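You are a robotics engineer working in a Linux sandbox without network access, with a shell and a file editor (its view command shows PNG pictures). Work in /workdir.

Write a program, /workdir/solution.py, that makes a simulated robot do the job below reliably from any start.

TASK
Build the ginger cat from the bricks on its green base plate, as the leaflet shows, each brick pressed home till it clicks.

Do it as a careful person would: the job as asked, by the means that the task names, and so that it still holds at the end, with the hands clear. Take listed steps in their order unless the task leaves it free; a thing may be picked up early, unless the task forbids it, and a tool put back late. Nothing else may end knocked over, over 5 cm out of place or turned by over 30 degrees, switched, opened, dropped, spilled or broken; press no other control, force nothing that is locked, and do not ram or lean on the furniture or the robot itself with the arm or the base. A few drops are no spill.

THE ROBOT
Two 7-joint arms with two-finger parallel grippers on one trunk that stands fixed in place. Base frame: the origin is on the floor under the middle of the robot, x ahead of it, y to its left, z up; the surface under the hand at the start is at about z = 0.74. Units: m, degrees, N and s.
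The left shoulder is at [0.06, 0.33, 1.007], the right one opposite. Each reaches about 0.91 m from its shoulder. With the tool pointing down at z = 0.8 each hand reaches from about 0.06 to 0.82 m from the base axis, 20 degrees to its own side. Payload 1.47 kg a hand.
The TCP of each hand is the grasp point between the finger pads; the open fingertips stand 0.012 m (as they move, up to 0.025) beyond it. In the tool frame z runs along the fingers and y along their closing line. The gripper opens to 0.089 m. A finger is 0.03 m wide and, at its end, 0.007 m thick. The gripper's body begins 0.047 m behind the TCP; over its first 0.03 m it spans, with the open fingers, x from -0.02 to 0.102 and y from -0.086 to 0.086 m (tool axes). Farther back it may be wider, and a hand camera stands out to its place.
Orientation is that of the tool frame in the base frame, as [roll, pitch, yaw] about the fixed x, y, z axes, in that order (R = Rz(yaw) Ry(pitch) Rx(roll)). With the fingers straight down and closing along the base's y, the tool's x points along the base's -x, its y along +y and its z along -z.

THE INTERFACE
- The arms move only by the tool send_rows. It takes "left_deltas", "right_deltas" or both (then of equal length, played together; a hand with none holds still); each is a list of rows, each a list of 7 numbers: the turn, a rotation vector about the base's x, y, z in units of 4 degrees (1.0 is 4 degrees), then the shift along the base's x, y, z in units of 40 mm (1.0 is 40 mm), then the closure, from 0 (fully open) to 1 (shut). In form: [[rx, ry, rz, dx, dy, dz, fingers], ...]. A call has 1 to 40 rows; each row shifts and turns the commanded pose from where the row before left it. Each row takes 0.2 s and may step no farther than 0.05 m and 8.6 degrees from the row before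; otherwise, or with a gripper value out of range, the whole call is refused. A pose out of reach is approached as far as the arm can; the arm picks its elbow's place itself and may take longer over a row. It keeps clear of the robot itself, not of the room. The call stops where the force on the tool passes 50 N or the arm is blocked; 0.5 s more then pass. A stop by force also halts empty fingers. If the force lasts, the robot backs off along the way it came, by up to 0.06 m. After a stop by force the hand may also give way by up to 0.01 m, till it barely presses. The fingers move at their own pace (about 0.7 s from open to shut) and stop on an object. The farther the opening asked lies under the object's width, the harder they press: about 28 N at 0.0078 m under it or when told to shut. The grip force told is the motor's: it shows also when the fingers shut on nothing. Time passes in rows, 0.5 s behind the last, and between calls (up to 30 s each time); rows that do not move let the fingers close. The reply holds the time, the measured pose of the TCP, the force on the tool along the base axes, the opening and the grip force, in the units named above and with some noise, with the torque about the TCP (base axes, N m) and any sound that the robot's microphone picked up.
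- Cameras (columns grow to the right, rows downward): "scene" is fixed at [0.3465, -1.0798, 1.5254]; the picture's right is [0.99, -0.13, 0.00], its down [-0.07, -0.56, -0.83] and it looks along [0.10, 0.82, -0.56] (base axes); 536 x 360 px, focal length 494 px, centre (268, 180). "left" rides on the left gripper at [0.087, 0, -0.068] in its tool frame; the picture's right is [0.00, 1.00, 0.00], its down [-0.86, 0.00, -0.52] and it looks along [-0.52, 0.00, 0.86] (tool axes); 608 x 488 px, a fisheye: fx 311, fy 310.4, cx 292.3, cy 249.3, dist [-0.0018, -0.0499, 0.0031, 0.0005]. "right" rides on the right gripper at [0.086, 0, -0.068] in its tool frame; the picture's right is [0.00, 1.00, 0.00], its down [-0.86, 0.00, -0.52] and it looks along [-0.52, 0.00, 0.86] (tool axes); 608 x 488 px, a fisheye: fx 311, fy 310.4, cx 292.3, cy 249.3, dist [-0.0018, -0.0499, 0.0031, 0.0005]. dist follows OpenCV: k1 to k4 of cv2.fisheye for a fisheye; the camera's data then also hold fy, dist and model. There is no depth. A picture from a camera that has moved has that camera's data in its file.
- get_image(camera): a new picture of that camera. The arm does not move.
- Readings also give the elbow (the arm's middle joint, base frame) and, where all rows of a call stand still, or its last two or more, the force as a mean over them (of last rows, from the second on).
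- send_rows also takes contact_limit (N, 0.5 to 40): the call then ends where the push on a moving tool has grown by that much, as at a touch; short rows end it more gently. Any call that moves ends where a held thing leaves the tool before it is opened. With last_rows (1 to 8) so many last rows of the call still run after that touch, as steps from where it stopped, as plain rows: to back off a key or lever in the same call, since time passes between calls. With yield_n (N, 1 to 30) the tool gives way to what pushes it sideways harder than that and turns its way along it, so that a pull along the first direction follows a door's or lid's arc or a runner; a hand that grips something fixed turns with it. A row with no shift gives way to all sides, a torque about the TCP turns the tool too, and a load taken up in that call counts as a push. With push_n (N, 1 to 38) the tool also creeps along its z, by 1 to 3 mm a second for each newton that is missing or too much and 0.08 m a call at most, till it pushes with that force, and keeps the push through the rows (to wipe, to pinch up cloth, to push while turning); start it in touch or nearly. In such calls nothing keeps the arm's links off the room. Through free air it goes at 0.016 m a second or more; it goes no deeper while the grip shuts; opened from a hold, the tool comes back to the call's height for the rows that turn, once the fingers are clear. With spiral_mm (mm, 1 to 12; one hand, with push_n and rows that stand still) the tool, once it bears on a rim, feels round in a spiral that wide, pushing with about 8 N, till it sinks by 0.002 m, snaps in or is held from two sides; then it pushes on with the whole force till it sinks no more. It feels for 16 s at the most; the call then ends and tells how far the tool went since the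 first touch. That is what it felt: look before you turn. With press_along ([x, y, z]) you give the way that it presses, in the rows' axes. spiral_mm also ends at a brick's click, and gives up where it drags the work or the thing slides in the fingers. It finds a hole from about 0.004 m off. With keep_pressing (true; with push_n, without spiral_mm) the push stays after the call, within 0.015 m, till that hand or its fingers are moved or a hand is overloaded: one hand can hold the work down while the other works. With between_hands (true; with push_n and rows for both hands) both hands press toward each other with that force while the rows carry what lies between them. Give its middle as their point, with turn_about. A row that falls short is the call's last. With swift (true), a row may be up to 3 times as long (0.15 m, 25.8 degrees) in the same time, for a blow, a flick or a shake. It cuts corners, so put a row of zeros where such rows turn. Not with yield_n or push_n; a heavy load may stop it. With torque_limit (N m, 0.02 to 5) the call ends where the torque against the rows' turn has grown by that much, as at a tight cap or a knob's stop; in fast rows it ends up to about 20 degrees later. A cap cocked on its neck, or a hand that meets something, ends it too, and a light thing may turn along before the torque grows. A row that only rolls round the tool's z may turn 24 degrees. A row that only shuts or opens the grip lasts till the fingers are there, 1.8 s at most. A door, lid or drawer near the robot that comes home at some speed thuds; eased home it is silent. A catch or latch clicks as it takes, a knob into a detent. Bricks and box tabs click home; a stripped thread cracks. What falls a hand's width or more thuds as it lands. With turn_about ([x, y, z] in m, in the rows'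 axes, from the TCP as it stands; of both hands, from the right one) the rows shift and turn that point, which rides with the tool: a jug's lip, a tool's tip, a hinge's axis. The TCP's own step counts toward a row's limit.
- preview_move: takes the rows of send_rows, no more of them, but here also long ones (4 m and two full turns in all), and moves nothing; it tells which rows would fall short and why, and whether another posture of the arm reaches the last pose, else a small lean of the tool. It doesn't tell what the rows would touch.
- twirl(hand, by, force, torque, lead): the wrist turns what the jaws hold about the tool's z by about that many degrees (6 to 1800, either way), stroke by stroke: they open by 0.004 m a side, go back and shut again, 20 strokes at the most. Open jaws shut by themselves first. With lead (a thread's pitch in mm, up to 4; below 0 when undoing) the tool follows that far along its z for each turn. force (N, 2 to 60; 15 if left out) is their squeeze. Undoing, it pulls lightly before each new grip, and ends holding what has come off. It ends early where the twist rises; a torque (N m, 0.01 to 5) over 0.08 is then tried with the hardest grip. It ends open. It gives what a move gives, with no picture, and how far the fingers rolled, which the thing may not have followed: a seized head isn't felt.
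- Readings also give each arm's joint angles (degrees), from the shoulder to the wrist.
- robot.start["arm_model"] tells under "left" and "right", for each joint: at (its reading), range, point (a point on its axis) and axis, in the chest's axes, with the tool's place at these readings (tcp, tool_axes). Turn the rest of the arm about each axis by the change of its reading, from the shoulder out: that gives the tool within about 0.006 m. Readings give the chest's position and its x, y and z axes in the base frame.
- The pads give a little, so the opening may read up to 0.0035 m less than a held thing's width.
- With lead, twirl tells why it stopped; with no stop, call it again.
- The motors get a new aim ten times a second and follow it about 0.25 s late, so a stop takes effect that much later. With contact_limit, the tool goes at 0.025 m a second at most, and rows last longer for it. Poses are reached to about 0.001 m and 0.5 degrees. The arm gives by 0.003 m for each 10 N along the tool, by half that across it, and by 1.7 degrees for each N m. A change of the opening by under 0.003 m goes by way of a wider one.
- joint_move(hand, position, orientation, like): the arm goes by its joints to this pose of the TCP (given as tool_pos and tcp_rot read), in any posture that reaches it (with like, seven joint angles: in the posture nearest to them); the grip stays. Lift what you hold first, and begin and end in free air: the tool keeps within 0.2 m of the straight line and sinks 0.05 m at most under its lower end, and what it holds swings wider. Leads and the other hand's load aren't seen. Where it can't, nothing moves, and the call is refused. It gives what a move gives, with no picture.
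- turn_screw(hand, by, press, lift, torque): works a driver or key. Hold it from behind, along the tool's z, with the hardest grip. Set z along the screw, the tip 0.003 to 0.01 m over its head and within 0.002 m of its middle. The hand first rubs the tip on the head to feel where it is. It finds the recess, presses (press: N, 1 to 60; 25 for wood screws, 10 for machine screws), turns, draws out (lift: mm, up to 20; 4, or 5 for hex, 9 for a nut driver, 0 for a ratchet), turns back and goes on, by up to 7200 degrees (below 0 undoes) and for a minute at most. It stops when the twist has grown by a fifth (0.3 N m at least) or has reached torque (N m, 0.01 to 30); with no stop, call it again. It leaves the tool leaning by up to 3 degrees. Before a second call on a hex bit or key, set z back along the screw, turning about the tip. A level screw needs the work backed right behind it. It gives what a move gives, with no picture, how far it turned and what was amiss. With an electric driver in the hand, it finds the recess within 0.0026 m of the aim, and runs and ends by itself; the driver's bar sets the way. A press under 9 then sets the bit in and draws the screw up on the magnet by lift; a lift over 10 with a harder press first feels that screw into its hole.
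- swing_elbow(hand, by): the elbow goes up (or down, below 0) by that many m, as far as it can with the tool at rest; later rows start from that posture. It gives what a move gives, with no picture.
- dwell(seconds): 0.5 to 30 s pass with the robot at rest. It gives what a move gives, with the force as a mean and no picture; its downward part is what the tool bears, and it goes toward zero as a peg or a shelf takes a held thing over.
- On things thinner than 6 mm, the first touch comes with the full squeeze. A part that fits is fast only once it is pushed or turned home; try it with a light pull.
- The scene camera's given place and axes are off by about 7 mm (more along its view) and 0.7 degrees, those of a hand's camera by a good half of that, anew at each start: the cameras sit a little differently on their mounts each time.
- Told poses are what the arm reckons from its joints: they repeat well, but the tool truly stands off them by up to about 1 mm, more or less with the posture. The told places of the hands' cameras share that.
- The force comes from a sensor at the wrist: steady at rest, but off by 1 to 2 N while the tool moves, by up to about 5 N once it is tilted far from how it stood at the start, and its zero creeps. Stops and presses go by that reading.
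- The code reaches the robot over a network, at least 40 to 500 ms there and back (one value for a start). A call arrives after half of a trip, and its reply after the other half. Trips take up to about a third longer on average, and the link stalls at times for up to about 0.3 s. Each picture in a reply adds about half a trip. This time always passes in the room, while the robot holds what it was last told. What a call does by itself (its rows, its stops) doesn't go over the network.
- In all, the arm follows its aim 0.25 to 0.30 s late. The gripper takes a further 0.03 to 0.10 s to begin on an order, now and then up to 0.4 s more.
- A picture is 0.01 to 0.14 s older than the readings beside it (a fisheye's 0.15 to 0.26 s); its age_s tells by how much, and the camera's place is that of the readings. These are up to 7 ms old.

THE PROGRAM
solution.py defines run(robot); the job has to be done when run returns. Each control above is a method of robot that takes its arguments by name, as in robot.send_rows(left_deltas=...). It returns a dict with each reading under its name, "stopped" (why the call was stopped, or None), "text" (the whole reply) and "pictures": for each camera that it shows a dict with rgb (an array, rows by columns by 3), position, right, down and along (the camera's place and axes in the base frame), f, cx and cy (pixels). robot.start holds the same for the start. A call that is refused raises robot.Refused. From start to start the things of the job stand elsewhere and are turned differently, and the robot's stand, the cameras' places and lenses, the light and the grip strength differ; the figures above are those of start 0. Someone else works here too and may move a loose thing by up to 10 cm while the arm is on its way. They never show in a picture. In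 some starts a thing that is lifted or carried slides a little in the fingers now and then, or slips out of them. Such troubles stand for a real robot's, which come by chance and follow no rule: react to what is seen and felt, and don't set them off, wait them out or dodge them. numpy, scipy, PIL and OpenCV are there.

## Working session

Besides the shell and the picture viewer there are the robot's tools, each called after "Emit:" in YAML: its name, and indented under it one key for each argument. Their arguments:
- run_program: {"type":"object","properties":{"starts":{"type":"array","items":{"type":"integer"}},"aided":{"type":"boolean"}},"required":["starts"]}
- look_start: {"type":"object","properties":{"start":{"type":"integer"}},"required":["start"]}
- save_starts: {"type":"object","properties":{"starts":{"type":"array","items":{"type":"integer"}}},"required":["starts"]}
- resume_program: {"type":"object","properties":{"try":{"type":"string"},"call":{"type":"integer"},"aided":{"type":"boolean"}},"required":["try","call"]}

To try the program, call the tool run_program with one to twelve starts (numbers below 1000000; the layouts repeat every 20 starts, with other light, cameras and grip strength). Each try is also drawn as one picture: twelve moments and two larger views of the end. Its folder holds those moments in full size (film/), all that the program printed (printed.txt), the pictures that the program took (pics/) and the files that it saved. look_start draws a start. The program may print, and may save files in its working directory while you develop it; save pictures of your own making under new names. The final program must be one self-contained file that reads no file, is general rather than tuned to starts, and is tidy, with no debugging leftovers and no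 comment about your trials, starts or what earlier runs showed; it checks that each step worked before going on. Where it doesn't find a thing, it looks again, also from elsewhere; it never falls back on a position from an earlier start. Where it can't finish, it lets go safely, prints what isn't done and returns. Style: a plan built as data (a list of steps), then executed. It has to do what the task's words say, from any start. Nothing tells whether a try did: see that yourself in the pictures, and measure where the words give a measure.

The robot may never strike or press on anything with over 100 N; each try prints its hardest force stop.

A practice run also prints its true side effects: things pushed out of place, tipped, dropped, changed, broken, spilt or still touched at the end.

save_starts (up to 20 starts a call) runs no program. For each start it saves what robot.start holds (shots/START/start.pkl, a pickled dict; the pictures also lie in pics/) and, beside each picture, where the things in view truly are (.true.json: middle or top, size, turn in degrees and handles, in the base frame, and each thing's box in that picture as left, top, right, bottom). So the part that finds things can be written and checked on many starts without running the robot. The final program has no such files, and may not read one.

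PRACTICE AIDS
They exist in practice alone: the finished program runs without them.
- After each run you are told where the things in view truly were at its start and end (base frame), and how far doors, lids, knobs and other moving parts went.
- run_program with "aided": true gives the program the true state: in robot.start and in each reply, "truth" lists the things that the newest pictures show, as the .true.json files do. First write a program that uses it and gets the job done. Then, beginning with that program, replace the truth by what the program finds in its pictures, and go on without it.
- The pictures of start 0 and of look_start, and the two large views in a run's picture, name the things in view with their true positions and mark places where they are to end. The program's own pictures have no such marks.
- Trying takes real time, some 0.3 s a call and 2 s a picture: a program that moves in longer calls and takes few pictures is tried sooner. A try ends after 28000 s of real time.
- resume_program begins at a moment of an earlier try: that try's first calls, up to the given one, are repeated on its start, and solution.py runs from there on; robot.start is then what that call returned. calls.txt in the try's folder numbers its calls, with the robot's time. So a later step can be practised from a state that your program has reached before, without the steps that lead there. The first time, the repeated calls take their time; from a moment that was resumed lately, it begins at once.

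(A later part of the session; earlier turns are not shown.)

```bash
cd /workdir && cat dev/p4_job.py; cat dev/devtail.py dev/build.py dev/util.py dev/ed.py
```

```text
# ---------------------------------------------------------------------------------------------------- what is known

def name_of(step):
    return f"{step.colour} {step.shape} of panel {step.panel}"


def seat_of(step):
    """The pose of a step's brick in the plate's frame."""
    return upright(step.along * PITCH, 0, FLAT + step.height, step.turn)


def parts_of(steps):
    return [(PLATE, ALONE)] + [(SHAPES[step.shape], seat_of(step)) for step in steps]


class Table:
    """What the pictures have shown: the plate (its x toward the cat's head), the leaflet and the loose bricks."""

    def __init__(self):
        self.plate = self.leaflet = None
        self.built, self.bricks, self.ground = [], [], []

    @property
    def top(self):
        """The height of the highest stud."""
        return TABLE + STUD_HEIGHT + max([BRICK] + [m[2, 3] + shape.height for shape, m in parts_of(self.built)])

    def model(self, steps):
        return [] if self.plate is None else [(shape, self.plate @ m) for shape, m in parts_of(steps)]

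    def obstacles(self, steps, without=None):
        """Points on everything that stands on the table once these steps are built."""
        things = self.model(steps) + [(brick.body, brick.place) for brick in self.bricks if brick is not without]
        points = [apply(m, shape.edges[::2, 0]) for shape, m in things] + [np.zeros((0, 3))]
        return np.concatenate(points + ([] if self.leaflet is None else [apply(self.leaflet, LEAFLET.points)]))

    def lacks(self, steps):
        return Counter((step.colour, step.shape) for step in steps) - Counter(brick.kind for brick in self.bricks)

    def note_plate(self, view, others=(), rough=False):
        """The pose of the plate in this view, or None: it is sought where it was, then wherever there is green."""
        parts = parts_of(self.built)
        fits = [] if self.plate is None else [fit_model(view, parts, self.plate, others, rough)]
        if rough or not fits or fits[0][1] < 0.4:
            guess = guess_plate(view)
            if guess is not None:
                guesses = turned(guess, (0, 180))
                if self.plate is not None:
                    guesses.sort(key=lambda g: -g[:3, 0] @ self.plate[:3, 0])
                fits.append(fit_model(view, parts, guesses[0], others, rough))
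        place, quality = max(fits, key=lambda fit: fit[1], default=(None, 0))
        trace("plate", [f[1] for f in fits], None if place is None else (place[:3, 3] * 1000, yaw_of(place), turn_of(upright(0, 0, 0, -yaw_of(place)) @ place)[:2]))  # DEV
        if quality < CONVINCING:
            return None
        self.plate = upright(*place[:2, 3], TABLE, yaw_of(place))
        return place

    def note_bricks(self, view, others=()):
        """Bring the loose bricks up to date with what this view shows."""
        solids = self.model(self.built) + list(others)

        def in_sight(brick):
            return not any(shape.hides(m, view.eye, brick.corners).mean() > 0.2 for shape, m in solids[1:])

        def plain(brick):
            sight = view.eye - brick.middle
            return view.shows(brick.corners).all() and norm(sight[:2]) < 0.8 * sight[2] and in_sight(brick)

        seen = list(filter(in_sight, find_bricks(view, solids + ([] if self.leaflet is None else [(LEAFLET, self.leaflet)]))))
        for old in list(self.bricks):
            rivals = [new for new in seen if new.overlaps(old)]
            if not rivals and not plain(old):
                continue
            if rivals and all(new.distance > 0.22 and new.score < old.score for new in rivals):
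                seen = [new for new in seen if new not in rivals]
            else:
                if not rivals or rivals[0].kind != old.kind: trace("dropped from the map", old.kind, old.middle, [r.kind for r in rivals])  # DEV
                self.bricks.remove(old)
        self.bricks += seen
        self.ground += [brick.middle[:2] for brick in seen if brick.agreement > 0.4]

    def free_spots(self, radius):
        """Spots between the places where bricks were seen, with their room beyond the radius, well off the plate."""
        spots = grid(*(np.arange(low, high, 0.02) for low, high in WORK_AREA.T))
        hull = cv2.convexHull(np.array(self.ground + [self.plate[:2, 3]], np.float32))
        spots = spots[[cv2.pointPolygonTest(hull, tuple(map(float, spot)), True) > 0.02 for spot in spots]]
        points, cat = self.obstacles([])[::3, :2], apply(self.plate, grid(spread(0.064, 0.01), [0], [0]))[:, :2]
        room = [min(norm(points - spot, axis=1).min(), norm(cat - spot, axis=1).min() - 0.06) - radius for spot in spots]
        return [(spot, free) for spot, free in zip(spots, room) if free > 0.008]


# ---------------------------------------------------------------------------------------------------- the job

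# A way to fetch a brick: grip is the tool's pose in the frame of the brick turned by spin; roll leans the hand
# sideways while it picks; goal is the tool's pose at the seat, or None if the brick first goes to a better place.
Way = namedtuple("Way", "cost arm brick spin grip roll goal")
LOOK, CLOSE, RELAY = 0.055, 0.009, 4
ASIDE = np.array([(0, 0), (0.7, 0), (-0.7, 0), (0, 0.7), (0, -0.7), (1.4, 0), (-1.4, 0)]) / 1000
SURVEY = [(0.47, -0.03, 90), (0.47, 0.17, 90), (0.47, 0.37, 90)]
FURTHER = [(0.45, 0.53, 90), (0.28, 0.45, 100), (0.28, 0.2, 100), (0.28, 0.0, 100), (0.6, 0.05, 30), (0.63, 0.3, 50)]


def grips_for(step):
    """(cost, grip) for a step's brick: across the cat's width, the fingers clear of its neighbour and its seat."""
    body = SHAPES[step.shape]
    for heading in (0, 180):
        for pitch in (0, 8, -8, 16, -16):
            dip = 0.015 * np.sin(np.radians(abs(pitch)))
            height = dip + (0.0065 if step.height == 0 else 0.2 * body.height)
            along = -np.cos(np.radians(step.turn)) * step.beside * (0.018 + dip - body.half[0])
            if height < body.height - 0.002:
                yield (pitch / 8) ** 2, pose((along, 0, height), (0, pitch, 0)) @ hand_pose((0, 0, finger_reach(0.032)), heading)


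def pick_pose(brick, spin, grip, roll):
    lean = pose((0, 0, 0.02), (roll, 0, 0)) @ pose((0, 0, -0.02))
    return raised(brick.place @ upright(0, 0, 0, spin) @ grip @ lean, 0.016 * np.sin(np.radians(abs(roll))))


def cost_of(arm, tool, obstacles):
    strain = arm.strain(tool)
    if strain == np.inf:
        return strain
    room = clearance(tool, obstacles)
    return strain + (max(0.012 - room, 0) / 0.005) ** 2 if room > 0.0015 else np.inf


class Job:
    def __init__(self, robot):
        self.robot, self.table = robot, Table()
        self.arms = [Arm(robot, "right"), Arm(robot, "left")]

    # ------------------------------------------------ moving

    def route(self, arm, start, goal):
        """Up, across at the lowest height that keeps the hand clear, and down to the goal."""
        obstacles = self.table.obstacles(self.table.built)[::2]
        lowest = max(start[2, 3], goal[2, 3], self.table.top + 0.044)
        for z in np.arange(lowest, max(lowest, 1.06) + 0.01, 0.02):
            up, over = (arm.drawn_in(raised(end, z - end[2, 3])) for end in (start, goal))
            if all(clearance(tool, obstacles) > 0.01 for tool in arm.path(up, over, 0.02, 10)):
                break
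        return [up, over, goal]

    def make_way(self, arm):
        for other in self.arms:
            if other is not arm and norm((other.tool - other.rest)[:3, 3]) > 0.02:
                other.move(*self.route(other, other.tool, other.rest))

    def travel(self, arm, goal):
        self.make_way(arm)
        arm.move(*self.route(arm, arm.aim, goal), rest=2)
        arm.trim(0.12)

    def look_from(self, arm, place, heading):
        """A view from near this pose: within reach, and raised if the hand would touch something there."""
        tool = arm.drawn_in(hand_pose((*place[:2], max(place[2], self.table.top + 0.07)), heading))
        obstacles = self.table.obstacles(self.table.built)
        while clearance(tool, obstacles) < 0.025:
            tool = arm.drawn_in(raised(tool, 0.02))
        self.travel(arm, tool)
        return arm.look()

    def views(self, spots, arms):
        for arm in arms:
            for x, y, heading in spots:
                yield arm, self.look_from(arm, (x, arm.sign * y, 0.94), arm.sign * heading)

    # ------------------------------------------------ looking

    def survey(self):
        """Find the leaflet and the plate, calibrate both cameras and map the bricks."""
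        table = self.table
        for arm in self.arms:
            arm.move(arm.rest)
        views = list(self.views(SURVEY, self.arms))
        table.leaflet = find_leaflet([view for _, view in views if abs(view.tool[1, 3]) < 0.25])
        sightings = {arm: [] for arm in self.arms}
        for arm, view in views:
            place = table.note_plate(view, rough=True)
            if place is not None:
                sightings[arm].append((view, place))
        if table.plate is None:
            self.find_plate(self.arms, rough=True)
        for arm in reversed(self.arms):
            self.calibrate(arm, sightings[arm])
        table.plate = min(turned(table.plate, (0, 180)),
                          key=lambda plate: min(norm(apply(plate, 0.05 * EX) - arm.shoulder) for arm in self.arms))
        for arm, view in views:
            view.camera = view.told @ arm.mount
            table.note_bricks(view)
        trace("survey", len(table.bricks), "lacks", dict(table.lacks(PLAN)))  # DEV
        self.find_bricks(PLAN)

    def calibrate(self, arm, sightings):
        """Measure how the camera sits on the hand, from views of the plate that must agree with each other."""
        table = self.table
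        for _ in range(4):
            for twist, aside in ((40, 0.04), (100, -0.04), (170, 0.04), (240, -0.04)):
                middle = table.plate[:3, 3]
                if twist > 120 and norm((middle - arm.shoulder)[:2]) > REACH + 0.03:
                    continue
                heading = bearing(middle - arm.shoulder) + arm.sign * twist
                view = self.look_from(arm, apply(upright(*middle, heading), (0.03, aside, 0.15)), heading)
                place = table.note_plate(view, rough=True)
                if place is not None:
                    sightings.append((view, place))
            if len(sightings) < 2:
                self.find_plate([arm], rough=True)
                continue
            mount, plate, misfit = fit_mount(*zip(*sightings))
            trace("mount", arm.side, len(sightings), mount[:3, 3] * 1000, turn_of(mount), misfit)  # DEV
            if misfit < 1.2:
                arm.mount, table.plate = mount, plate
                return
            sightings = []
        raise Mishap(f"the {arm.side} camera could not be calibrated")

    def find_plate(self, arms, rough=False):
        for arm, view in self.views(SURVEY + FURTHER, arms):
            if self.table.note_plate(view, self.in_hand(arm), rough) is not None:
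                return
        raise Mishap("the base plate was not found")

    def find_bricks(self, steps):
        """Look from further places till the bricks of these steps are known."""
        views = chain(self.views(FURTHER, self.arms), self.views(SURVEY, self.arms))
        while self.table.lacks(steps):
            _, view = next(views, (None, None))
            if view is None:
                return
            self.table.note_plate(view)
            self.table.note_bricks(view)

    @staticmethod
    def in_hand(arm):
        return [(arm.brick.body, arm.tool @ arm.held)] if arm.brick else []

    # ------------------------------------------------ fetching

    def ways(self, brick, step, built, rolls=(0, 7, -7, 13, -13)):
        """The ways to fetch this brick for a step while those steps are built, best first."""
        obstacles = self.table.obstacles(built, brick)
        obstacles = obstacles[norm(obstacles[:, :2] - brick.middle[:2], axis=1) < 0.2]
        leaflet = np.zeros((0, 3)) if self.table.leaflet is None else apply(self.table.leaflet, LEAFLET.points)
        seat, ways = self.table.plate @ seat_of(step), []
        options = [(arm, grip, cost, cost_of(arm, seat @ grip, leaflet)) for arm in self.arms for cost, grip in grips_for(step)]
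        easiest = min(grip_cost + seat_cost for _, _, grip_cost, seat_cost in options)
        for arm, grip, grip_cost, seat_cost in options:
            for spin, roll in grid(range(0, 360, brick.body.symmetry), rolls):
                cost = grip_cost + (roll / 5) ** 2 + cost_of(arm, pick_pose(brick, spin, grip, roll), obstacles)
                ways += [Way(cost + seat_cost, arm, brick, spin, grip, roll, seat @ grip),
                         Way(cost + easiest + RELAY, arm, brick, spin, grip, roll, None)]
        return sorted((way for way in ways if way.cost < np.inf), key=lambda way: way.cost)

    def choose(self, ways):
        """The first of the ways that the arm can follow to its end."""
        for way in ways[:20]:
            arm, pick = way.arm, pick_pose(*way[2:6])
            self.make_way(arm)
            goals = self.route(arm, arm.tool, pick) + ([] if way.goal is None else self.route(arm, pick, way.goal))
            if arm.reaches(goals):
                trace("way", way.cost, arm.side, way.brick.kind, way.brick.middle, "twist", arm.twist(pick), None if way.goal is None else arm.twist(way.goal), "lean", np.degrees(np.arcsin(way.grip[0, 2])), way.roll)  # DEV
                return way
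        raise Mishap("no hand can get at the brick")

    def pick(self, way):
        """Look at the brick from close by, grip it and lift it."""
        arm, table = way.arm, self.table
        arm.closure = AJAR
        planned = pick_pose(*way[2:6])
        self.travel(arm, arm.drawn_in(raised(planned, LOOK)))
        if way.brick in table.bricks:
            table.bricks.remove(way.brick)
        table.note_bricks(arm.look())
        brick = next((b for b in table.bricks if b.kind == way.brick.kind and norm(b.middle - way.brick.middle) < 0.008), None)
        if brick is None:
            raise Mishap("the brick is not where it was seen")
        tool = min((pick_pose(brick, spin, way.grip, way.roll) for spin in range(0, 360, brick.body.symmetry)),
                   key=lambda tool: norm(turn_of(tool @ inv(planned))))
        trace("close-up", (brick.middle - way.brick.middle) * 1000, turn_of(tool @ inv(planned))[2], brick.agreement, "room", clearance(tool, table.obstacles(table.built, brick)))  # DEV
        if norm(turn_of(tool @ inv(planned))) > 10 or clearance(tool, table.obstacles(table.built, brick)) < 0.001:
            raise Mishap("the brick cannot be gripped as planned")
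        arm.move(raised(tool, 0.03), stride=0.02)
        if arm.feel(tool, 6):
            raise Mishap("the fingers met something beside the brick")
        arm.grip(SHUT)
        trace("gripped", arm.read("opening"), arm.read("gripper_force"), arm.read("contact_force"), (inv(tool) @ arm.tool)[:3, 3] * 1000, turn_of(inv(tool) @ arm.tool))  # DEV
< truncated lines 289-304 >
...       return min(room, 0.035) - 0.3 * max(max(norm(spot - a.shoulder[:2]) for a in self.arms) - 0.6, 0)

        for spot, _ in sorted(table.free_spots(norm(brick.body.half)), key=promise)[:-13:-3]:
            for yaw in range(0, 360, 45):
                brick.place = upright(*spot, TABLE, yaw)
                cost = cost_of(arm, brick.place @ inv(arm.held), obstacles)
                if cost < np.inf:
                    onward = min([way.cost for way in self.ways(brick, step, PLAN, [0])] + [100])
                    options.append((cost + onward, brick.place))
        for _, place in sorted(options, key=lambda option: option[0]):
            tool = place @ inv(arm.held)
            if not arm.reaches(self.route(arm, arm.tool, tool)):
                continue
            self.travel(arm, arm.drawn_in(raised(tool, LOOK)))
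            view = arm.look()
            self.note_held(arm, view)
            table.note_bricks(view, self.in_hand(arm))
            brick.place = place
            if brick.gap(table.obstacles(table.built)).min() < 0.006:
                continue
            trace("put down", arm.side, brick.kind, place[:2, 3], yaw_of(place))  # DEV
            tool = place @ inv(arm.held)
            arm.move(raised(tool, 0.03), stride=0.02)
            arm.feel(raised(tool, -0.002), 4)
            self.let_go(arm)
            table.bricks.append(brick)
            return
        raise Mishap("there is no free spot for the brick")

    def let_go(self, arm):
        arm.brick = None
        arm.grip(AJAR)
        arm.move(arm.drawn_in(raised(arm.tool, 0.035)), stride=0.012, rest=2)

    def make_room(self):
        """Move the bricks away that no hand could get at beside the finished cat."""
        for step in PLAN[len(self.table.built) + 1:]:
            for brick in [brick for brick in self.table.bricks if brick.kind == (step.colour, step.shape)]:
                if brick in self.table.bricks and norm(brick.middle - self.table.plate[:3, 3]) < 0.2:
                    now, later = self.ways(brick, step, self.table.built), self.ways(brick, step, PLAN)
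                    if now and (not later or later[0].cost > now[0].cost + RELAY):
                        way = self.choose([way for way in now if way.goal is None])
                        self.pick(way)
                        self.put_down(way.arm, step)

    def fetch(self, step):
        """Get the step's brick into a hand that can build it in; returns that arm."""
        for _ in range(3):
            self.find_bricks([step])
            bricks = [brick for brick in self.table.bricks if brick.kind == (step.colour, step.shape)]
            if not bricks:
                raise Mishap("no such brick was found")
            way = self.choose(sorted((way for brick in bricks for way in self.ways(brick, step, self.table.built)),
                                     key=lambda way: way.cost))
            self.pick(way)
            if way.goal is not None:
                return way.arm
            self.put_down(way.arm, step)
        raise Mishap("the brick could not be brought to the plate")

    # ------------------------------------------------ building

    @staticmethod
    def note_held(arm, view):
        """Measure how the brick sits in the fingers; whether the view shows it clearly."""
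        held, quality = fit_held(view, arm.brick.shape, arm.held)
        if quality > CONVINCING:
            arm.held = held
        return quality > CONVINCING

    def measure_seat(self, arm, step, view):
        """The pose of the step's seat, or None; the held brick is measured in the same picture."""
        if not self.note_held(arm, view):
            raise Mishap("the brick sits askew in the fingers")
        plate = self.table.note_plate(view, self.in_hand(arm))
        return None if plate is None else plate @ seat_of(step)

    def over(self, arm, step, seat, height, gap=0.002):
        """The tool's pose that holds the brick at a height over its seat, a gap away from its neighbour."""
        return pose(height * EZ - step.beside * gap * self.table.plate[:3, 0]) @ seat @ inv(arm.held)

    def line_up(self, arm, step):
        """Bring the held brick close over its seat; returns the seat's pose."""
        def stays(seat, before):
            return seat is not None and norm((seat - before)[:3, 3]) < 0.006 and norm(turn_of(seat @ inv(before))) < 5

        for _ in range(5):
            expected = self.table.plate @ seat_of(step)
            high = self.table.top + 0.012 - expected[2, 3]
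            self.travel(arm, self.over(arm, step, expected, high))
            first = self.measure_seat(arm, step, arm.look())
            if first is None:
                self.find_plate([arm])
            if not stays(first, expected):
                continue
            arm.move(self.over(arm, step, first, high - 0.004), stride=0.005, rest=0)
            if not arm.feel(self.over(arm, step, first, CLOSE), 5):
                seat = self.measure_seat(arm, step, arm.look())
                if stays(seat, first):
                    return seat
        raise Mishap("the brick could not be lined up with its seat")

    @staticmethod
    def lean(arm, most, unloaded, clicks=1):
        """Bear down ever harder till it clicks, then ease off."""
        wanted = arm.clicks + clicks
        for share in (0.3, 0.55, 0.75, 0.9, 1, 1):
            if arm.clicks < wanted:
                arm.bear(share * most, unloaded)
                state(arm, unloaded, share)  # DEV
        arm.bear(1, unloaded)

    def press(self, arm, step, seat):
        """Set the held brick on its studs and press it down; whether it has gone onto them."""
        arm.move(self.over(arm, step, seat, 0.0065, 0.0001), stride=0.002, rest=2)
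        unloaded = arm.read("contact_force")
        arm.dev = seat, arm.held; state(arm, unloaded, "hover")  # DEV
        arm.send([raised(arm.aim, -0.0035)], 0.0012, 2)
        state(arm, unloaded, "touch")  # DEV
        self.lean(arm, 3 * step.studs + 8, unloaded, 1 + step.studs // 8)
        return arm.clicks > 0 or (inv(seat) @ arm.tool @ arm.held)[2, 3] < 0.002

    def sticks(self, arm, view, lift):
        """Whether the plate has come up with the held brick."""
        lying, lifted = (fit_model(view, parts_of(self.table.built), raised(self.table.plate, z), self.in_hand(arm))
                         for z in (0, lift))
        return lifted[1] > max(lying[1], CONVINCING) and lifted[0][2, 3] > TABLE + 0.002

    def set_on(self, arm, step):
        """Get the held brick onto its studs, aiming a little aside whenever it misses them."""
        seat = self.line_up(arm, step)
        for aside in ASIDE:
            if self.press(arm, step, seat @ pose((*aside, 0))):
                return
            rested = arm.aim
            arm.move(raised(rested, 0.005), stride=0.002, rest=2)
            view = arm.look()
            if self.sticks(arm, view, 0.005):
                arm.send([rested], 0.002, 1)
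                return
            before, seat = seat, self.measure_seat(arm, step, view)
            if seat is None or norm((seat - before)[:3, 3]) > 0.004:
                seat = self.line_up(arm, step)
        raise Mishap("the brick did not go onto its studs")

    def thumb(self, arm, step, heading):
        """Press on top of a brick that is on its studs, with the tips of the shut fingers."""
        body = SHAPES[step.shape]
        for along in {"2x6": (-0.032, 0.032), "slope": (-0.003,)}.get(step.shape, (0,)):
            seat = self.table.plate @ seat_of(step)
            spot = apply(seat, (along, 0, body.height + STUD_HEIGHT + finger_reach(0)))
            tool = hand_pose(spot - step.beside * (0.016 - body.half[0]) * self.table.plate[:3, 0], heading)
            arm.move(raised(tool, 0.012), stride=0.01)
            arm.grip(SHUT)
            unloaded = arm.read("contact_force")
            arm.dev = seat, inv(tool) @ seat; trace("thumb")  # DEV
            arm.send([raised(tool, 0.001)], 0.002, 2)
            self.lean(arm, 3 * min(step.studs, 4) + 12, unloaded)
            arm.move(raised(tool, 0.012), stride=0.005)
        arm.grip(AJAR)

    def add(self, step):
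        """Fetch the step's brick and press it home."""
        arm = self.fetch(step)
        arm.clicks = 0
        self.set_on(arm, step)
        d = inv(self.measure_seat(arm, step, arm.look())) @ arm.tool @ arm.held; trace("seated?", arm.side, "cam+x" if (inv(arm.held)[0, 0] > 0) else "cam-x", d[:3, 3] * 1000, turn_of(d), arm.clicks)  # DEV
        self.table.built.append(step)
        self.let_go(arm)
        if arm.clicks == 0:
            self.table.note_plate(arm.look())
            self.thumb(arm, step, bearing(arm.tool[:3, 1]) - 90)
        if arm.clicks == 0:
            print(f"{name_of(step)}: no click was heard")

    def build(self):
        self.survey()
        for step in PLAN:
            for tries_left in reversed(range(6)):
                try:
                    trace("==", name_of(step))  # DEV
                    for arm in self.arms:
                        if arm.brick and arm.read("opening") < 0.004:
                            arm.brick = None
                        if arm.brick:
                            self.put_down(arm, step)
                    if step.height == 2 * BRICK:
                        self.make_room()
                    if step not in self.table.built:
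                        self.add(step)
                    break
                except Mishap as mishap:
                    print(f"{name_of(step)}: {mishap}")
                    if not tries_left:
                        raise


def run(robot):
    job = Job(robot)
    try:
        job.build()
    except (Mishap, robot.Refused) as trouble:
        print("Stopped:", trouble)
        print("Not done:", ", ".join(name_of(step) for step in PLAN if step not in job.table.built))
    job.make_way(None)


import pickle, time, traceback
LOG, T0 = [], time.time()
def _f(v):
    if isinstance(v, (float, np.floating)) or (isinstance(v, np.ndarray) and v.ndim == 0): return f"{float(v):.3g}"
    if isinstance(v, np.ndarray): return "[" + " ".join(f"{x:.3f}" if abs(v).max() < 1.0 and v.size == 3 and v[2] > .7 and v[0] > .1 else f"{x:.2f}" for x in v.ravel()) + "]"
    if isinstance(v, (list, tuple)): return "(" + " ".join(map(_f, v)) + ")"
    return str(v)
def trace(*a):
    with open("trace.txt", "a") as f: print(f"{NCALL[0]}/{len(LOG) - 1}", *map(_f, a), file=f)
NCALL, JOB = [0], []
def keep(arm, picture):
    t = JOB[0].table
    pic = dict(picture); pic["rgb"] = cv2.imencode(".png", picture["rgb"])[1]
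    LOG.append(dict(tag="", hand=arm.side, pic=pic, read={k: v for k, v in arm.reply.items() if k not in ("pictures", "truth")}, mount=arm.mount,
                    held=arm.held, shape=arm.brick and arm.brick.shape, plate=t.plate, leaflet=t.leaflet, built=len(t.built), bricks=[(b.kind, b.place) for b in t.bricks], call=NCALL[0]))
def heard(arm):
    extra = [l[:150] for l in arm.reply["text"].splitlines() if not l.startswith(("left", "right", "chest", "clock"))]
    if extra or arm.reply["stopped"]: trace("   !", arm.side, extra, arm.read("tool_pos"), arm.read("contact_force"), arm.read("opening"))
def state(arm, unloaded, tag):
    seat, held = arm.dev
    d = inv(seat) @ arm.tool @ held
    trace("     ", tag, d[:3, 3] * 1000, turn_of(d), "F", (arm.read("contact_force") - unloaded) @ seat[:3, :3], "M", arm.read("moment") @ seat[:3, :3], *((("J", arm.read("joint angles").round().astype(int).tolist(), "t", arm.reply["clock"], int(time.time() - T0)),) if tag == "hover" else ()))
class Proxy:
    def __init__(self, robot): self._r = robot
    def __getattr__(self, name):
        if name not in ("start", "Refused"): NCALL[0] += 1
        return getattr(self._r, name)
_run, _init = run, Job.__init__
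def _i(self, robot): _init(self, robot); JOB.append(self)
Job.__init__ = _i
def run(robot):
    try: _run(Proxy(robot))
    except Exception: print(traceback.format_exc()[-900:])
    finally:
        pickle.dump(LOG, open("log.pkl", "wb"))
        print("built", len(JOB[0].table.built), "calls", NCALL[0], "pics", len(LOG), "real", int(time.time() - T0), "cpu", int(time.process_time()))
import sys,glob
src="\n\n".join(open(f).read().rstrip("\n")+"\n" for f in sorted(glob.glob('/workdir/dev/p[0-9]_*.py')))
if 'final' in sys.argv: src="".join(l for l in src.splitlines(True) if not l.rstrip().endswith('# DEV'))
else:
    src+=open('/workdir/dev/devtail.py').read()
    for f in sys.argv[1:]: src+=open(f).read()
compile(src,'solution.py','exec');open('/workdir/solution.py','w').write(src);print(len(src.splitlines()),'lines')
import sys,glob,pickle,time
sys.path.insert(0,'/workdir/dev')
for f in sorted(glob.glob('/workdir/dev/p[0-9]_*.py')): exec(compile(open(f).read(),f,'exec'))
def toolpose(read,h):
    return pose(read[h+'_tool_pos'],Rotation.from_euler('xyz',read[h+'_tcp_rot'],degrees=True).as_rotvec(degrees=True))
def mkview(l,mount=None):
    h=l['hand']; return View(l['pic'],toolpose(l['read'],h),l['read'][h+'_opening'],l.get('mount',np.eye(4)) if mount is None else mount)
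def load(run):
    L=pickle.load(open(f'/workdir/runs/{run}/log.pkl','rb'))
    for l in L:
        if l['pic']['rgb'].ndim<3: l['pic']['rgb']=cv2.imdecode(l['pic']['rgb'],1)
    return L
def trace(*a):
    if VERB: print(*a)
VERB=0
def draw(view,sets,box=None,z=3):
    im=cv2.resize(view.rgb[...,::-1],None,fx=z,fy=z,interpolation=cv2.INTER_CUBIC)
    for k,(edges,place) in enumerate(sets):
        for p in view.project(apply(place,edges[:,0])):
            cv2.circle(im,tuple(np.round(((p+.5)*z-.5)*16).astype(int).tolist()),16 if z>1.5 else 8,[(255,0,255),(255,255,0),(255,0,0)][k%3],-1,cv2.LINE_AA,4)
    if box is not None:
        im=cv2.copyMakeBorder(im,200*z,200*z,200*z,200*z,cv2.BORDER_CONSTANT)
        x0,y0,x1,y1=[(int(b)+200)*z for b in box]; im=im[y0:y1,x0:x1].copy()
    return im
def around(view,p,r):
    u,v=view.project(p).astype(int); return (u-r,v-r,u+r,v+r)
def tile(I,n,name='/workdir/m.png'):
    I=list(I)
    while len(I)%n: I.append(0*I[0])
    cv2.imwrite(name,np.vstack([np.hstack(I[i:i+n]) for i in range(0,len(I),n)]))
NAMES={'two-by-two brick':'2x2','two-by-four':'2x4','two-by-six':'2x6','one-by-two':'1x2','building plate':'flat','sloped':'slope','round':'round'}
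def kind(t):
    c=t['name'].split()[0]; c='lime' if c=='light' else c
    return c,([v for k,v in NAMES.items() if k in t['name']] or ['plate'])[-1]
def tpose(t): return upright(*t['centre'][:2],t['foot_top_z'][0],t['yaw']+(90 if 'one-by' in t['name'] else 0))
np.set_printoptions(suppress=True,precision=3,linewidth=170)
def sub(f,a,b):
    s=open(f).read();assert s.count(a)==1,(s.count(a),a);open(f,'w').write(s.replace(a,b))
def between(f,a,b,new):
    s=open(f).read();i=s.index(a);j=s.index(b,i+1) if b else len(s);open(f,'w').write(s[:i]+new+s[j:])
```

```bash
cd /workdir && sed -n 286,306p dev/p4_job.py; wc -l runs/012_start108/trace.txt; grep -n "==" runs/012_start108/trace.txt; cat runs/012_start108/printed.txt | tail -30; ls runs/012_start108
```

```text
            raise Mishap("the fingers met something beside the brick")
        arm.grip(SHUT)
        trace("gripped", arm.read("opening"), arm.read("gripper_force"), arm.read("contact_force"), (inv(tool) @ arm.tool)[:3, 3] * 1000, turn_of(inv(tool) @ arm.tool))  # DEV
        if abs(arm.read("opening") - 2 * brick.body.half[1]) > 0.003:
            arm.grip(AJAR)
            raise Mishap("the fingers did not close on the brick's sides")
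        off = inv(arm.tool) @ tool
        arm.brick, arm.held = brick, pose(off[:3, 3] * (1, 0, 1), turn_of(off) * EY) @ inv(way.grip)
        table.bricks.remove(brick)
        arm.move(arm.drawn_in(raised(tool, 0.03)), stride=0.015)

    def put_down(self, arm, step):
        """Set the held brick on a free spot from which it is easy to fetch for this step."""
        table, brick = self.table, arm.brick
        obstacles, options = table.obstacles(PLAN), []

        def promise(entry):
            spot, room = entry
            return min(room, 0.035) - 0.3 * max(max(norm(spot - a.shoulder[:2]) for a in self.arms) - 0.6, 0)

        for spot, _ in sorted(table.free_spots(norm(brick.body.half)), key=promise)[:-13:-3]:
628 runs/012_start108/trace.txt
28:32/13 == white 2x2 of panel 2
51:56/17 == white 2x2 of panel 2
73:79/21 == orange 2x2 of panel 3
95:102/25 == orange 2x2 of panel 3
118:123/29 == orange 2x6 of panel 4
141:148/33 == white 2x2 of panel 5
163:170/37 == brown 2x2 of panel 5
192:202/42 == orange 2x2 of panel 5
243:261/49 == red flat of panel 6
266:284/53 == orange 2x2 of panel 6
318:339/60 == white 2x4 of panel 7
351:372/65 == brown 2x2 of panel 7
435:458/75 == lime 1x2 of panel 8
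468:496/80 == orange 2x2 of panel 8
494:523/86 == orange 2x2 of panel 8
518:557/93 == orange 2x2 of panel 8
544:591/100 == orange 2x2 of panel 8
578:625/107 == orange 2x2 of panel 8
602:659/114 == orange 2x2 of panel 8
orange 2x2 of panel 5: no click was heard
lime 1x2 of panel 8: no click was heard
orange 2x2 of panel 8: the brick could not be lined up with its seat
orange 2x2 of panel 8: the brick could not be lined up with its seat
orange 2x2 of panel 8: the brick could not be lined up with its seat
orange 2x2 of panel 8: the brick could not be lined up with its seat
orange 2x2 of panel 8: the brick could not be lined up with its seat
orange 2x2 of panel 8: the brick could not be lined up with its seat
Stopped: the brick could not be lined up with its seat
Not done: orange 2x2 of panel 8, lime 1x2 of panel 8, orange slope of panel 9, orange slope of panel 9, white round of panel 9
built 13 calls 694 pics 122 real 1382 cpu 110
calls.txt
film
film.png
log.pkl
pics
printed.txt
solution.py
trace.txt
```

```bash
cd /workdir && sed -n 163,350p runs/012_start108/trace.txt | cut -c1-190
```

```text
170/37 == brown 2x2 of panel 5
171/37 way 1.93 right (brown 2x2) [0.463 0.047 0.750] twist 273 148 lean 7.02e-15 0
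173/38 close-up [0.49 -0.36 -0.05] -0.0562 0.664 room 0.0321
176/38 gripped 0.0315 28.2 [-0.10 -0.10 0.30] [0.44 -0.53 -0.88] [-0.20 -0.10 -0.24]
177/38    gap [0.89 0.20 0.68] [-0.05 0.22 0.24]
178/38    gap [-0.41 0.81 -0.13] [-0.00 0.00 -0.27]
179/39 held [0.56 -0.42 -0.00] [-0.00 -0.02 0.42] 0.503 free [2.71 -0.43 -1.46] [-0.01 -1.17 0.13] 0.539
179/39 plate (0.601) ([369.59 -70.64 739.80] -108 [-0.36 -0.04])
182/40 held [-0.19 0.14 -0.00] [0.00 -0.03 -0.01] 0.468 free [1.44 0.00 -1.13] [0.01 -0.83 0.12] 0.48
182/40 plate (0.641) ([369.79 -70.63 739.78] -108 [-0.39 -0.04])
183/40       hover [-0.79 -0.45 7.19] [-0.01 0.10 0.14] F [0.00 0.00 0.00] M [-0.05 0.05 0.02] (J (36 0 4 140 1 40 -32) t 374 407)
184/40       touch [-1.09 -0.33 3.89] [-0.01 -0.00 0.14] F [0.76 -0.72 2.89] M [0.02 0.01 0.00]
185/40       0.3 [-1.06 -0.29 3.88] [0.19 0.20 0.14] F [0.19 0.35 3.90] M [0.07 0.00 0.02]
186/40       0.55 [-1.08 -0.28 3.88] [0.39 0.30 0.24] F [-0.25 -0.89 10.29] M [0.03 -0.09 -0.00]
187/40       0.75 [-0.93 -0.40 3.87] [0.40 0.50 0.24] F [-2.74 0.90 12.21] M [-0.04 -0.10 0.03]
188/40       0.9 [-0.97 -0.39 3.87] [0.50 0.40 0.14] F [-0.27 1.04 18.31] M [-0.09 -0.27 0.03]
189/40       1 [-0.93 -0.40 3.87] [0.40 0.50 0.24] F [-1.31 -0.90 20.20] M [-0.11 -0.26 -0.00]
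190/40       1 [-0.96 -0.31 3.87] [0.40 0.50 0.24] F [-1.22 -0.86 20.30] M [-0.13 -0.25 -0.00]
193/41 held [-0.04 -0.04 -0.00] [0.00 -0.02 0.13] 0.443 free [2.21 -0.10 -1.50] [0.01 -1.31 -0.14] 0.459
193/41 plate (0.648) ([369.01 -70.56 739.69] -108 [-0.41 -0.09])
194/41       hover [-0.70 -0.69 7.17] [0.01 0.12 0.30] F [0.00 0.00 0.00] M [-0.08 0.04 0.01] (J (36 0 4 140 1 40 -32) t 390 423)
195/41       touch [-0.71 -0.35 3.67] [0.01 0.12 0.30] F [0.48 0.15 0.50] M [-0.09 0.06 0.02]
196/41       0.3 [-0.61 -0.42 3.25] [0.11 0.42 0.30] F [-1.04 0.89 4.51] M [-0.09 0.09 0.01]
197/41       0.55 [-0.79 -0.30 2.55] [0.21 0.52 0.30] F [-0.43 -0.32 9.70] M [-0.06 0.13 0.02]
198/41    ! right (heard: click) [0.370 -0.069 0.833] [2.10 1.50 8.70] 0.0315
198/41       0.75 [-0.05 -0.70 0.04] [0.32 0.62 0.30] F [-2.26 1.08 8.71] M [0.00 0.06 0.01]
200/42 held [0.02 -0.05 0.00] [-0.00 -0.00 0.02] 0.49 free [0.38 -0.05 -0.24] [-0.01 -0.30 0.02] 0.504
200/42 plate (0.642) ([367.43 -71.36 739.80] -109 [-0.42 -0.10])
200/42 seated? right cam-x [0.25 0.01 -0.13] [0.02 0.22 0.53] 1
202/42 == orange 2x2 of panel 5
203/42 way 1.68 right (orange 2x2) [0.440 -0.201 0.750] twist 259 151 lean 7.02e-15 0
205/43 close-up [-0.22 -0.09 -0.13] -0.129 0.674 room 0.0573
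208/43 gripped 0.0315 27.9 [0.00 -0.10 0.50] [-0.83 0.01 -0.80] [-0.10 0.00 -0.18]
210/43    gap [0.409 0.139 0.857] [0.28 -0.10 -0.13]
210/43    gap [0.409 0.139 0.800] [0.28 -0.10 -0.13]
211/44 held [0.31 -0.17 -0.01] [-0.00 0.00 0.10] 0.544 free [2.79 -0.35 -1.94] [0.02 -0.80 0.01] 0.602
211/44 plate (0.6) ([366.99 -71.36 739.86] -109 [-0.29 -0.05])
214/45 held [-0.38 -0.17 -0.00] [0.00 -0.02 -0.05] 0.592 free [-0.22 -0.16 -0.05] [0.02 -0.32 -0.03] 0.589
214/45 plate (0.627) ([367.12 -71.20 739.88] -109 [-0.33 0.01])
215/45    gap [0.108 0.264 0.873] [-0.01 0.06 -0.21]
215/45       hover [-0.37 -0.06 7.37] [-0.05 -0.03 -0.21] F [0.00 0.00 0.00] M [-0.04 0.02 0.01] (J (31 4 11 135 0 40 -29) t 425 454)
216/45       touch [-0.56 -0.11 3.87] [-0.05 -0.03 -0.21] F [-0.19 0.25 0.00] M [-0.07 -0.01 0.01]
217/45       0.3 [0.18 0.11 2.27] [0.05 0.07 -0.21] F [-0.95 -0.33 2.90] M [-0.07 -0.03 -0.00]
218/45       0.55 [0.07 0.17 2.26] [0.15 0.27 -0.22] F [-1.17 -0.02 9.10] M [-0.12 -0.11 0.01]
219/45       0.75 [0.10 0.07 2.26] [0.15 0.27 -0.22] F [-0.67 0.65 14.00] M [-0.17 -0.17 0.01]
220/45       0.9 [0.14 0.11 2.25] [0.15 0.37 -0.21] F [-0.95 -0.10 17.90] M [-0.22 -0.23 -0.00]
221/45       1 [0.17 0.07 2.25] [0.25 0.37 -0.22] F [0.18 0.89 20.71] M [-0.19 -0.29 0.04]
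222/45       1 [0.04 0.08 2.25] [0.15 0.37 -0.21] F [0.09 -0.72 20.30] M [-0.21 -0.29 0.01]
225/46 held [0.06 0.18 -0.00] [0.00 -0.03 0.08] 0.615 free [0.35 0.18 -0.10] [0.01 -0.46 0.13] 0.607
225/46 plate (0.621) ([367.28 -71.24 739.67] -109 [-0.33 -0.02])
226/46       hover [-0.37 0.43 6.80] [0.05 -0.04 0.28] F [0.00 0.00 0.00] M [-0.09 0.07 0.01] (J (31 4 11 135 0 40 -30) t 441 472)
227/46       touch [-0.46 0.73 3.80] [0.05 -0.04 0.28] F [-0.66 0.09 0.50] M [-0.09 -0.03 0.01]
228/46       0.3 [-0.21 0.35 2.50] [0.15 -0.04 0.27] F [-0.41 0.58 3.10] M [-0.03 -0.01 0.03]
229/46       0.55 [-0.19 0.34 2.59] [0.25 0.16 0.27] F [-1.26 0.26 10.00] M [-0.17 -0.09 0.01]
230/46       0.75 [-0.09 0.24 2.58] [0.35 0.26 0.27] F [-1.80 1.54 12.61] M [-0.18 -0.11 0.03]
231/46       0.9 [-0.14 0.24 2.57] [0.35 0.36 0.27] F [-1.17 0.24 18.60] M [-0.22 -0.19 0.02]
232/46       1 [-0.14 0.24 2.57] [0.35 0.36 0.27] F [-1.20 0.33 18.30] M [-0.23 -0.22 0.02]
233/46       1 [-0.09 0.24 2.48] [0.35 0.26 0.27] F [-0.25 -0.31 21.20] M [-0.28 -0.25 0.01]
236/47 held [0.11 -0.15 0.00] [0.00 -0.04 0.03] 0.592 free [0.35 -0.15 -0.02] [0.01 -0.56 0.06] 0.584
236/47 plate (0.622) ([367.16 -71.03 740.13] -109 [-0.35 0.00])
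237/47    gap [0.265 0.318 0.833] [-0.12 -0.04 0.32]
237/47       hover [-0.43 0.17 7.34] [0.08 -0.10 0.32] F [0.00 0.00 0.00] M [0.01 -0.03 0.01] (J (31 4 11 135 0 41 -29) t 457 490)
238/47       touch [-0.62 0.44 3.54] [0.08 -0.10 0.32] F [0.60 0.41 -0.20] M [-0.07 0.07 0.01]
239/47       0.3 [0.37 -0.41 1.93] [0.18 0.00 0.32] F [-0.16 1.09 3.01] M [-0.03 -0.00 0.01]
240/47       0.55 [0.44 -0.42 1.92] [0.28 0.10 0.32] F [-0.67 0.35 9.60] M [-0.09 -0.10 -0.00]
241/47       0.75 [0.43 -0.33 2.01] [0.38 0.30 0.42] F [-2.15 -0.28 14.40] M [-0.14 -0.11 -0.02]
242/47       0.9 [0.46 -0.43 2.01] [0.38 0.30 0.32] F [-1.43 1.01 16.11] M [-0.15 -0.16 -0.00]
243/47       1 [0.51 -0.43 1.91] [0.38 0.20 0.32] F [0.28 0.29 20.20] M [-0.22 -0.29 -0.00]
244/47       1 [0.56 -0.39 1.91] [0.38 0.30 0.42] F [-1.49 0.54 19.60] M [-0.20 -0.20 -0.01]
246/48 held [-0.02 0.13 0.01] [-0.00 -0.03 -0.01] 0.602 free [-0.04 0.14 0.12] [-0.01 -0.29 0.01] 0.603
246/48 plate (0.637) ([367.19 -71.17 739.74] -109 [-0.35 0.01])
246/48 seated? right cam-x [-0.48 -0.18 2.24] [0.18 -0.34 0.27] 0
249/49 plate (0.547) ([367.14 -71.26 739.86] -109 [-0.40 -0.03])
251/49 thumb
253/49       0.3 [-0.78 0.25 3.70] [0.20 0.10 0.10] F [1.46 -1.51 7.60] M [-0.09 -0.03 0.02]
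254/49       0.55 [-0.82 0.35 3.70] [0.40 0.30 0.09] F [0.29 -0.54 11.40] M [-0.10 -0.04 0.01]
255/49       0.75 [-0.92 0.36 3.60] [0.60 0.60 0.09] F [-0.47 0.16 17.10] M [-0.09 -0.03 0.01]
256/49       0.9 [-1.05 0.35 3.61] [0.70 0.80 -0.01] F [-0.92 1.17 19.80] M [-0.07 -0.05 0.03]
257/49       1 [-1.01 0.37 3.61] [0.79 0.90 0.09] F [-1.05 0.60 22.80] M [-0.09 -0.04 0.02]
258/49       1 [-1.01 0.37 3.61] [0.79 0.90 0.09] F [-1.08 0.38 22.90] M [-0.07 -0.04 0.02]
261/49 == red flat of panel 6
263/49 way 1.59 left (red flat) [0.324 0.339 0.743] twist 189 127 lean -7.02e-15 0
265/50 close-up [0.12 -0.38 -0.07] 0.0524 0.687 room 0.0494
266/50    gap [1.26 0.53 -0.22] [0.00 -0.00 0.02]
268/50 gripped 0.0315 27.4 [0.40 -0.40 0.60] [0.75 -0.40 0.12] [0.00 0.00 -0.02]
270/50    gap [1.29 0.00 0.14] [0.22 0.03 0.28]
270/50    gap [0.80 0.00 0.14] [0.22 0.03 0.28]
271/51 held [1.65 -0.79 -0.01] [-0.00 -0.02 -0.10] 0.478 free [1.45 -0.78 -0.35] [0.01 -0.91 0.04] 0.489
271/51 plate (0.552) ([367.32 -71.65 740.14] -109 [-0.18 -0.08])
274/52 held [0.27 -0.03 -0.01] [0.00 -0.01 -0.18] 0.461 free [-0.15 0.02 -0.52] [0.02 -0.38 -0.05] 0.479
274/52 plate (0.571) ([367.10 -71.75 740.10] -109 [-0.16 -0.12])
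275/52    gap [0.82 -0.18 -0.44] [0.26 -0.15 0.02]
275/52       hover [-0.21 0.84 6.05] [0.05 0.29 0.02] F [0.00 0.00 0.00] M [-0.09 0.03 0.00] (J (171 -72 -88 107 -72 87 -10) t 520 555)
276/52       touch [-0.12 0.88 4.15] [0.05 0.29 0.02] F [0.19 0.37 2.50] M [-0.09 0.01 0.00]
277/52       0.3 [-0.66 -0.02 3.05] [0.16 0.09 0.12] F [-0.72 -0.05 4.80] M [-0.10 0.03 -0.02]
278/52       0.55 [-0.67 -0.23 2.75] [0.46 -0.11 0.12] F [0.55 2.47 9.81] M [-0.03 0.01 -0.04]
279/52       0.75 [-1.56 -1.09 -0.05] [0.36 -0.11 0.12] F [2.13 2.48 9.80] M [-0.07 0.04 -0.02]
280/52    ! left (heard: click) [0.357 -0.099 0.849] [3.20 -2.00 18.80] 0.0315
280/52       0.9 [-1.59 -1.27 -0.15] [0.46 -0.11 0.12] F [0.66 3.11 18.21] M [-0.18 0.16 -0.04]
282/53 held [-0.67 0.16 -0.01] [-0.00 -0.03 -0.09] 0.437 free [-2.55 0.23 -2.21] [0.01 0.58 -0.02] 0.492
282/53 plate (0.57) ([369.32 -70.88 740.09] -108 [-0.11 -0.20])
282/53 seated? left cam+x [-2.21 0.15 -2.39] [0.02 0.75 -0.19] 1
284/53    gap [0.90 0.40 -0.10] [0.00 0.00 0.00]
284/53 == orange 2x2 of panel 6
285/53 way 1.72 left (orange 2x2) [0.427 0.382 0.750] twist 89 299 lean 7.02e-15 0
287/54 close-up [-0.09 0.75 -0.13] 0.0693 0.639 room 0.0673
290/54 gripped 0.0315 27.9 [0.400 -0.300 0.800] [-0.09 -0.53 -0.16] [0.10 -0.10 -0.09]
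292/54    gap [1.33 0.40 0.21] [-0.16 0.16 0.01]
292/54    gap [0.80 0.40 0.21] [-0.16 0.16 0.01]
293/55 held [1.65 -0.50 -0.02] [0.00 0.01 -0.08] 0.562 free [2.66 -0.50 -0.85] [0.01 -0.37 -0.22] 0.583
293/55 plate (0.578) ([369.09 -70.76 740.19] -108 [-0.21 0.06])
294/55    gap [0.94 0.19 0.25] [-0.28 -0.03 -0.19]
296/56 held [-0.45 0.11 -0.02] [0.00 0.01 -0.04] 0.564 free [0.05 0.11 -0.55] [0.01 0.01 -0.01] 0.578
296/56 plate (0.59) ([369.37 -70.76 739.89] -108 [-0.22 0.03])
297/56       hover [0.23 0.26 6.65] [0.12 0.18 -0.20] F [0.00 0.00 0.00] M [-0.09 0.00 -0.01] (J (155 -48 -96 119 -53 67 156) t 557 600)
298/56       touch [-0.18 0.87 5.16] [0.12 0.18 -0.20] F [-0.35 -0.55 3.30] M [-0.12 0.02 -0.01]
299/56       0.3 [-0.15 0.87 5.05] [0.32 0.18 -0.20] F [-0.54 0.33 4.00] M [-0.09 0.02 -0.01]
300/56       0.55 [-0.16 0.68 4.96] [0.23 -0.12 0.30] F [0.35 1.46 7.11] M [-0.04 -0.03 -0.00]
301/56       0.75 [0.07 0.64 4.96] [0.23 -0.12 0.30] F [-0.76 0.34 11.10] M [-0.08 -0.01 -0.01]
302/56       0.9 [0.04 0.71 4.86] [0.23 -0.32 0.20] F [0.72 0.62 10.60] M [-0.08 -0.06 -0.01]
303/56       1 [-0.02 0.63 4.86] [0.33 -0.32 0.20] F [0.03 1.12 14.10] M [-0.06 -0.07 -0.00]
304/56       1 [-0.12 0.60 4.86] [0.33 -0.32 0.20] F [0.03 1.12 14.00] M [-0.08 -0.06 -0.01]
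306/56    gap [0.85 -0.48 -0.71] [0.01 0.08 0.20]
307/57 held [0.03 -0.10 -0.01] [0.00 0.02 -0.07] 0.554 free [0.40 -0.10 -0.40] [0.01 0.03 -0.04] 0.563
307/57 plate (0.583) ([370.11 -70.68 739.98] -108 [-0.24 0.06])
308/57    gap [0.95 0.44 -0.07] [-0.01 0.06 0.40]
308/57       hover [-0.71 0.72 6.43] [-0.05 -0.03 0.40] F [0.00 0.00 0.00] M [-0.09 0.01 -0.01] (J (155 -48 -97 119 -53 66 156) t 572 621)
309/57       touch [-0.27 0.66 4.83] [-0.05 -0.03 0.40] F [-0.89 -0.84 3.90] M [-0.07 0.02 -0.01]
310/57       0.3 [-0.27 0.66 4.83] [-0.05 -0.03 0.40] F [-0.79 -0.81 3.90] M [-0.08 0.03 -0.01]
311/57       0.55 [-0.23 0.69 4.74] [0.25 -0.23 0.40] F [-0.36 1.01 9.00] M [-0.09 -0.02 -0.01]
312/57       0.75 [-0.23 0.64 4.74] [0.15 -0.23 0.40] F [-0.33 0.91 9.00] M [-0.09 -0.01 -0.01]
313/57       0.9 [-0.26 0.75 4.74] [0.25 -0.43 0.30] F [0.05 0.07 12.70] M [-0.12 -0.03 -0.01]
314/57       1 [-0.32 0.68 4.74] [0.35 -0.42 0.40] F [0.27 0.98 14.00] M [-0.09 -0.03 -0.00]
315/57       1 [-0.42 0.64 4.64] [0.35 -0.42 0.40] F [0.05 1.02 14.10] M [-0.09 -0.03 -0.00]
317/57    gap [0.22 0.43 -0.61] [-0.01 0.06 0.40]
318/58 held [0.14 0.22 -0.01] [0.00 0.02 0.03] 0.569 free [0.48 0.20 -0.36] [-0.00 0.01 0.04] 0.573
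318/58 plate (0.587) ([371.21 -71.11 739.99] -109 [-0.24 0.04])
319/58       hover [-0.44 0.43 6.03] [-0.15 0.02 -0.08] F [0.00 0.00 0.00] M [-0.06 0.02 0.00] (J (155 -48 -96 119 -53 67 155) t 587 640)
320/58       touch [-0.28 0.91 4.63] [-0.15 0.02 -0.08] F [-1.26 -0.98 4.50] M [-0.09 0.03 -0.01]
321/58       0.3 [-0.19 1.00 4.63] [-0.05 0.02 -0.08] F [-1.20 -0.85 4.40] M [-0.09 0.03 -0.01]
322/58       0.55 [-1.09 0.34 3.03] [0.15 -0.18 0.02] F [0.71 1.60 4.71] M [-0.05 -0.04 0.02]
323/58       0.75 [-1.19 -0.45 1.33] [0.15 -0.28 0.02] F [0.39 1.59 6.91] M [-0.07 -0.07 0.01]
324/58       0.9 [-1.03 -0.59 1.24] [0.25 -0.48 0.02] F [-0.78 1.58 12.31] M [-0.10 -0.12 0.01]
325/58       1 [-1.07 -0.62 1.14] [0.25 -0.58 0.02] F [0.07 1.24 14.01] M [-0.09 -0.18 0.01]
326/58       1 [-1.04 -0.71 1.14] [0.25 -0.58 0.02] F [-0.05 1.30 14.21] M [-0.11 -0.18 0.01]
328/59 held [0.21 0.07 -0.00] [0.00 -0.00 -0.06] 0.563 free [0.48 0.07 -0.25] [0.01 -0.06 -0.03] 0.567
328/59 plate (0.61) ([372.46 -70.96 739.91] -109 [-0.21 0.04])
328/59 seated? left cam-x [-1.85 0.25 1.29] [-0.19 0.01 -0.43] 0
330/59    gap [0.00 0.80 -0.60] [-0.00 -0.00 -0.00]
331/60 plate (0.538) ([372.08 -70.66 740.02] -109 [-0.37 -0.20])
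332/60    gap [0.85 -0.05 -0.30] [0.03 0.41 0.00]
333/60 thumb
335/60       0.3 [-0.66 -0.17 1.00] [-0.30 -0.20 0.00] F [0.15 0.79 4.00] M [-0.10 0.01 0.00]
336/60    ! left (heard: click) [0.388 -0.024 0.872] [1.90 0.80 10.30] 0
336/60       0.55 [-1.11 -0.24 0.50] [0.10 0.00 0.10] F [-1.46 1.19 9.40] M [-0.07 -0.02 0.00]
339/60 == white 2x4 of panel 7
340/60    gap [0.40 0.80 -0.90] [-0.20 -0.10 -0.10]
341/60 way 1.49 right (white 2x4) [0.249 -0.035 0.749] twist 163 146 lean 7.02e-15 0
342/60    gap [-1.37 1.01 0.43] [0.03 0.10 0.16]
342/60    gap [-0.80 0.80 0.43] [0.03 0.10 0.16]
343/61 close-up [0.36 0.24 -0.04] -0.134 0.627 room 0.0363
344/61    gap [-1.03 0.37 -0.24] [0.03 0.10 0.29]
346/61 gripped 0.0315 27.7 [0.00 -0.40 0.50] [0.29 -0.32 -0.86] [0.10 0.00 0.21]
349/62 held [0.01 -0.32 -0.03] [0.00 -0.05 0.16] 0.582 free [0.46 -0.32 -0.39] [0.01 -0.32 0.21] 0.587
349/62 plate (0.518) ([371.77 -70.44 739.51] -109 [-0.39 -0.03])
352/63 held [0.30 0.37 -0.02] [-0.00 -0.08 0.03] 0.601 free [0.60 0.36 -0.24] [-0.02 -0.33 0.05] 0.606
352/63 plate (0.498) ([372.07 -70.35 739.71] -109 [-0.27 -0.38])
353/63    gap [-0.46 0.54 0.83] [0.29 0.04 -0.12]
353/63       hover [-0.45 -0.72 7.33] [-0.13 0.26 -0.12] F [0.00 0.00 0.00] M [-0.04 0.05 0.01] (J (18 -9 20 144 5 45 -37) t 642 702)
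354/63       touch [-0.57 -0.42 3.83] [-0.13 0.26 -0.12] F [0.14 -0.07 2.00] M [-0.00 0.04 0.00]
355/63       0.3 [-0.12 -0.43 3.83] [-0.03 0.26 -0.02] F [-0.47 -0.72 4.50] M [-0.01 0.04 0.00]
356/63       0.55 [-0.06 -0.46 3.72] [0.27 0.26 -0.02] F [-2.50 -0.28 8.82] M [-0.08 0.07 -0.01]
357/63       0.75 [0.02 -0.42 3.72] [0.47 0.36 -0.02] F [-1.74 0.36 14.31] M [-0.10 -0.00 0.00]
358/63       0.9 [0.02 -0.42 3.72] [0.47 0.36 -0.02] F [-0.94 -0.11 16.21] M [-0.14 -0.04 0.01]
359/63       1 [0.05 -0.73 3.82] [0.67 0.36 -0.12] F [-1.20 0.72 19.31] M [-0.14 -0.10 0.00]
360/63       1 [0.05 -0.73 3.82] [0.67 0.36 -0.12] F [-0.98 0.69 19.31] M [-0.12 -0.07 0.00]
363/64 held [-0.15 -0.45 -0.01] [0.00 -0.08 -0.07] 0.594 free [0.05 -0.45 -0.15] [0.00 -0.28 -0.07] 0.597
363/64 plate (0.511) ([371.78 -70.45 739.72] -109 [-0.28 -0.27])
364/64    gap [0.03 0.16 1.07] [-0.34 0.03 -0.20]
364/64       hover [0.05 -0.02 7.57] [0.08 -0.33 -0.20] F [0.00 0.00 0.00] M [-0.08 0.04 0.00] (J (18 -9 20 144 4 45 -37) t 658 731)
365/64       touch [-0.26 0.22 3.87] [0.08 -0.33 -0.20] F [0.10 0.03 0.20] M [-0.08 0.04 0.00]
366/64       0.3 [0.65 -0.49 3.06] [0.28 -0.13 -0.20] F [-0.91 0.52 2.91] M [-0.02 0.07 0.01]
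367/64       0.55 [0.65 -0.66 2.36] [0.18 0.37 -0.30] F [-1.37 1.91 8.02] M [-0.00 0.06 0.03]
368/64    ! right (heard: click) [0.361 -0.102 0.859] [2.10 1.10 9.50] 0.0315
368/64       0.75 [1.65 -1.15 -0.25] [0.18 0.37 -0.20] F [-1.86 1.21 9.41] M [-0.07 0.07 0.00]
370/65 held [0.11 0.40 -0.03] [0.00 -0.04 -0.09] 0.596 free [0.37 0.41 -0.25] [0.02 -0.21 -0.08] 0.602
370/65 plate (0.529) ([370.51 -71.93 739.71] -109 [-0.27 -0.31])
370/65 seated? right cam-x [0.58 0.20 -0.27] [-0.13 0.07 -0.06] 1
```

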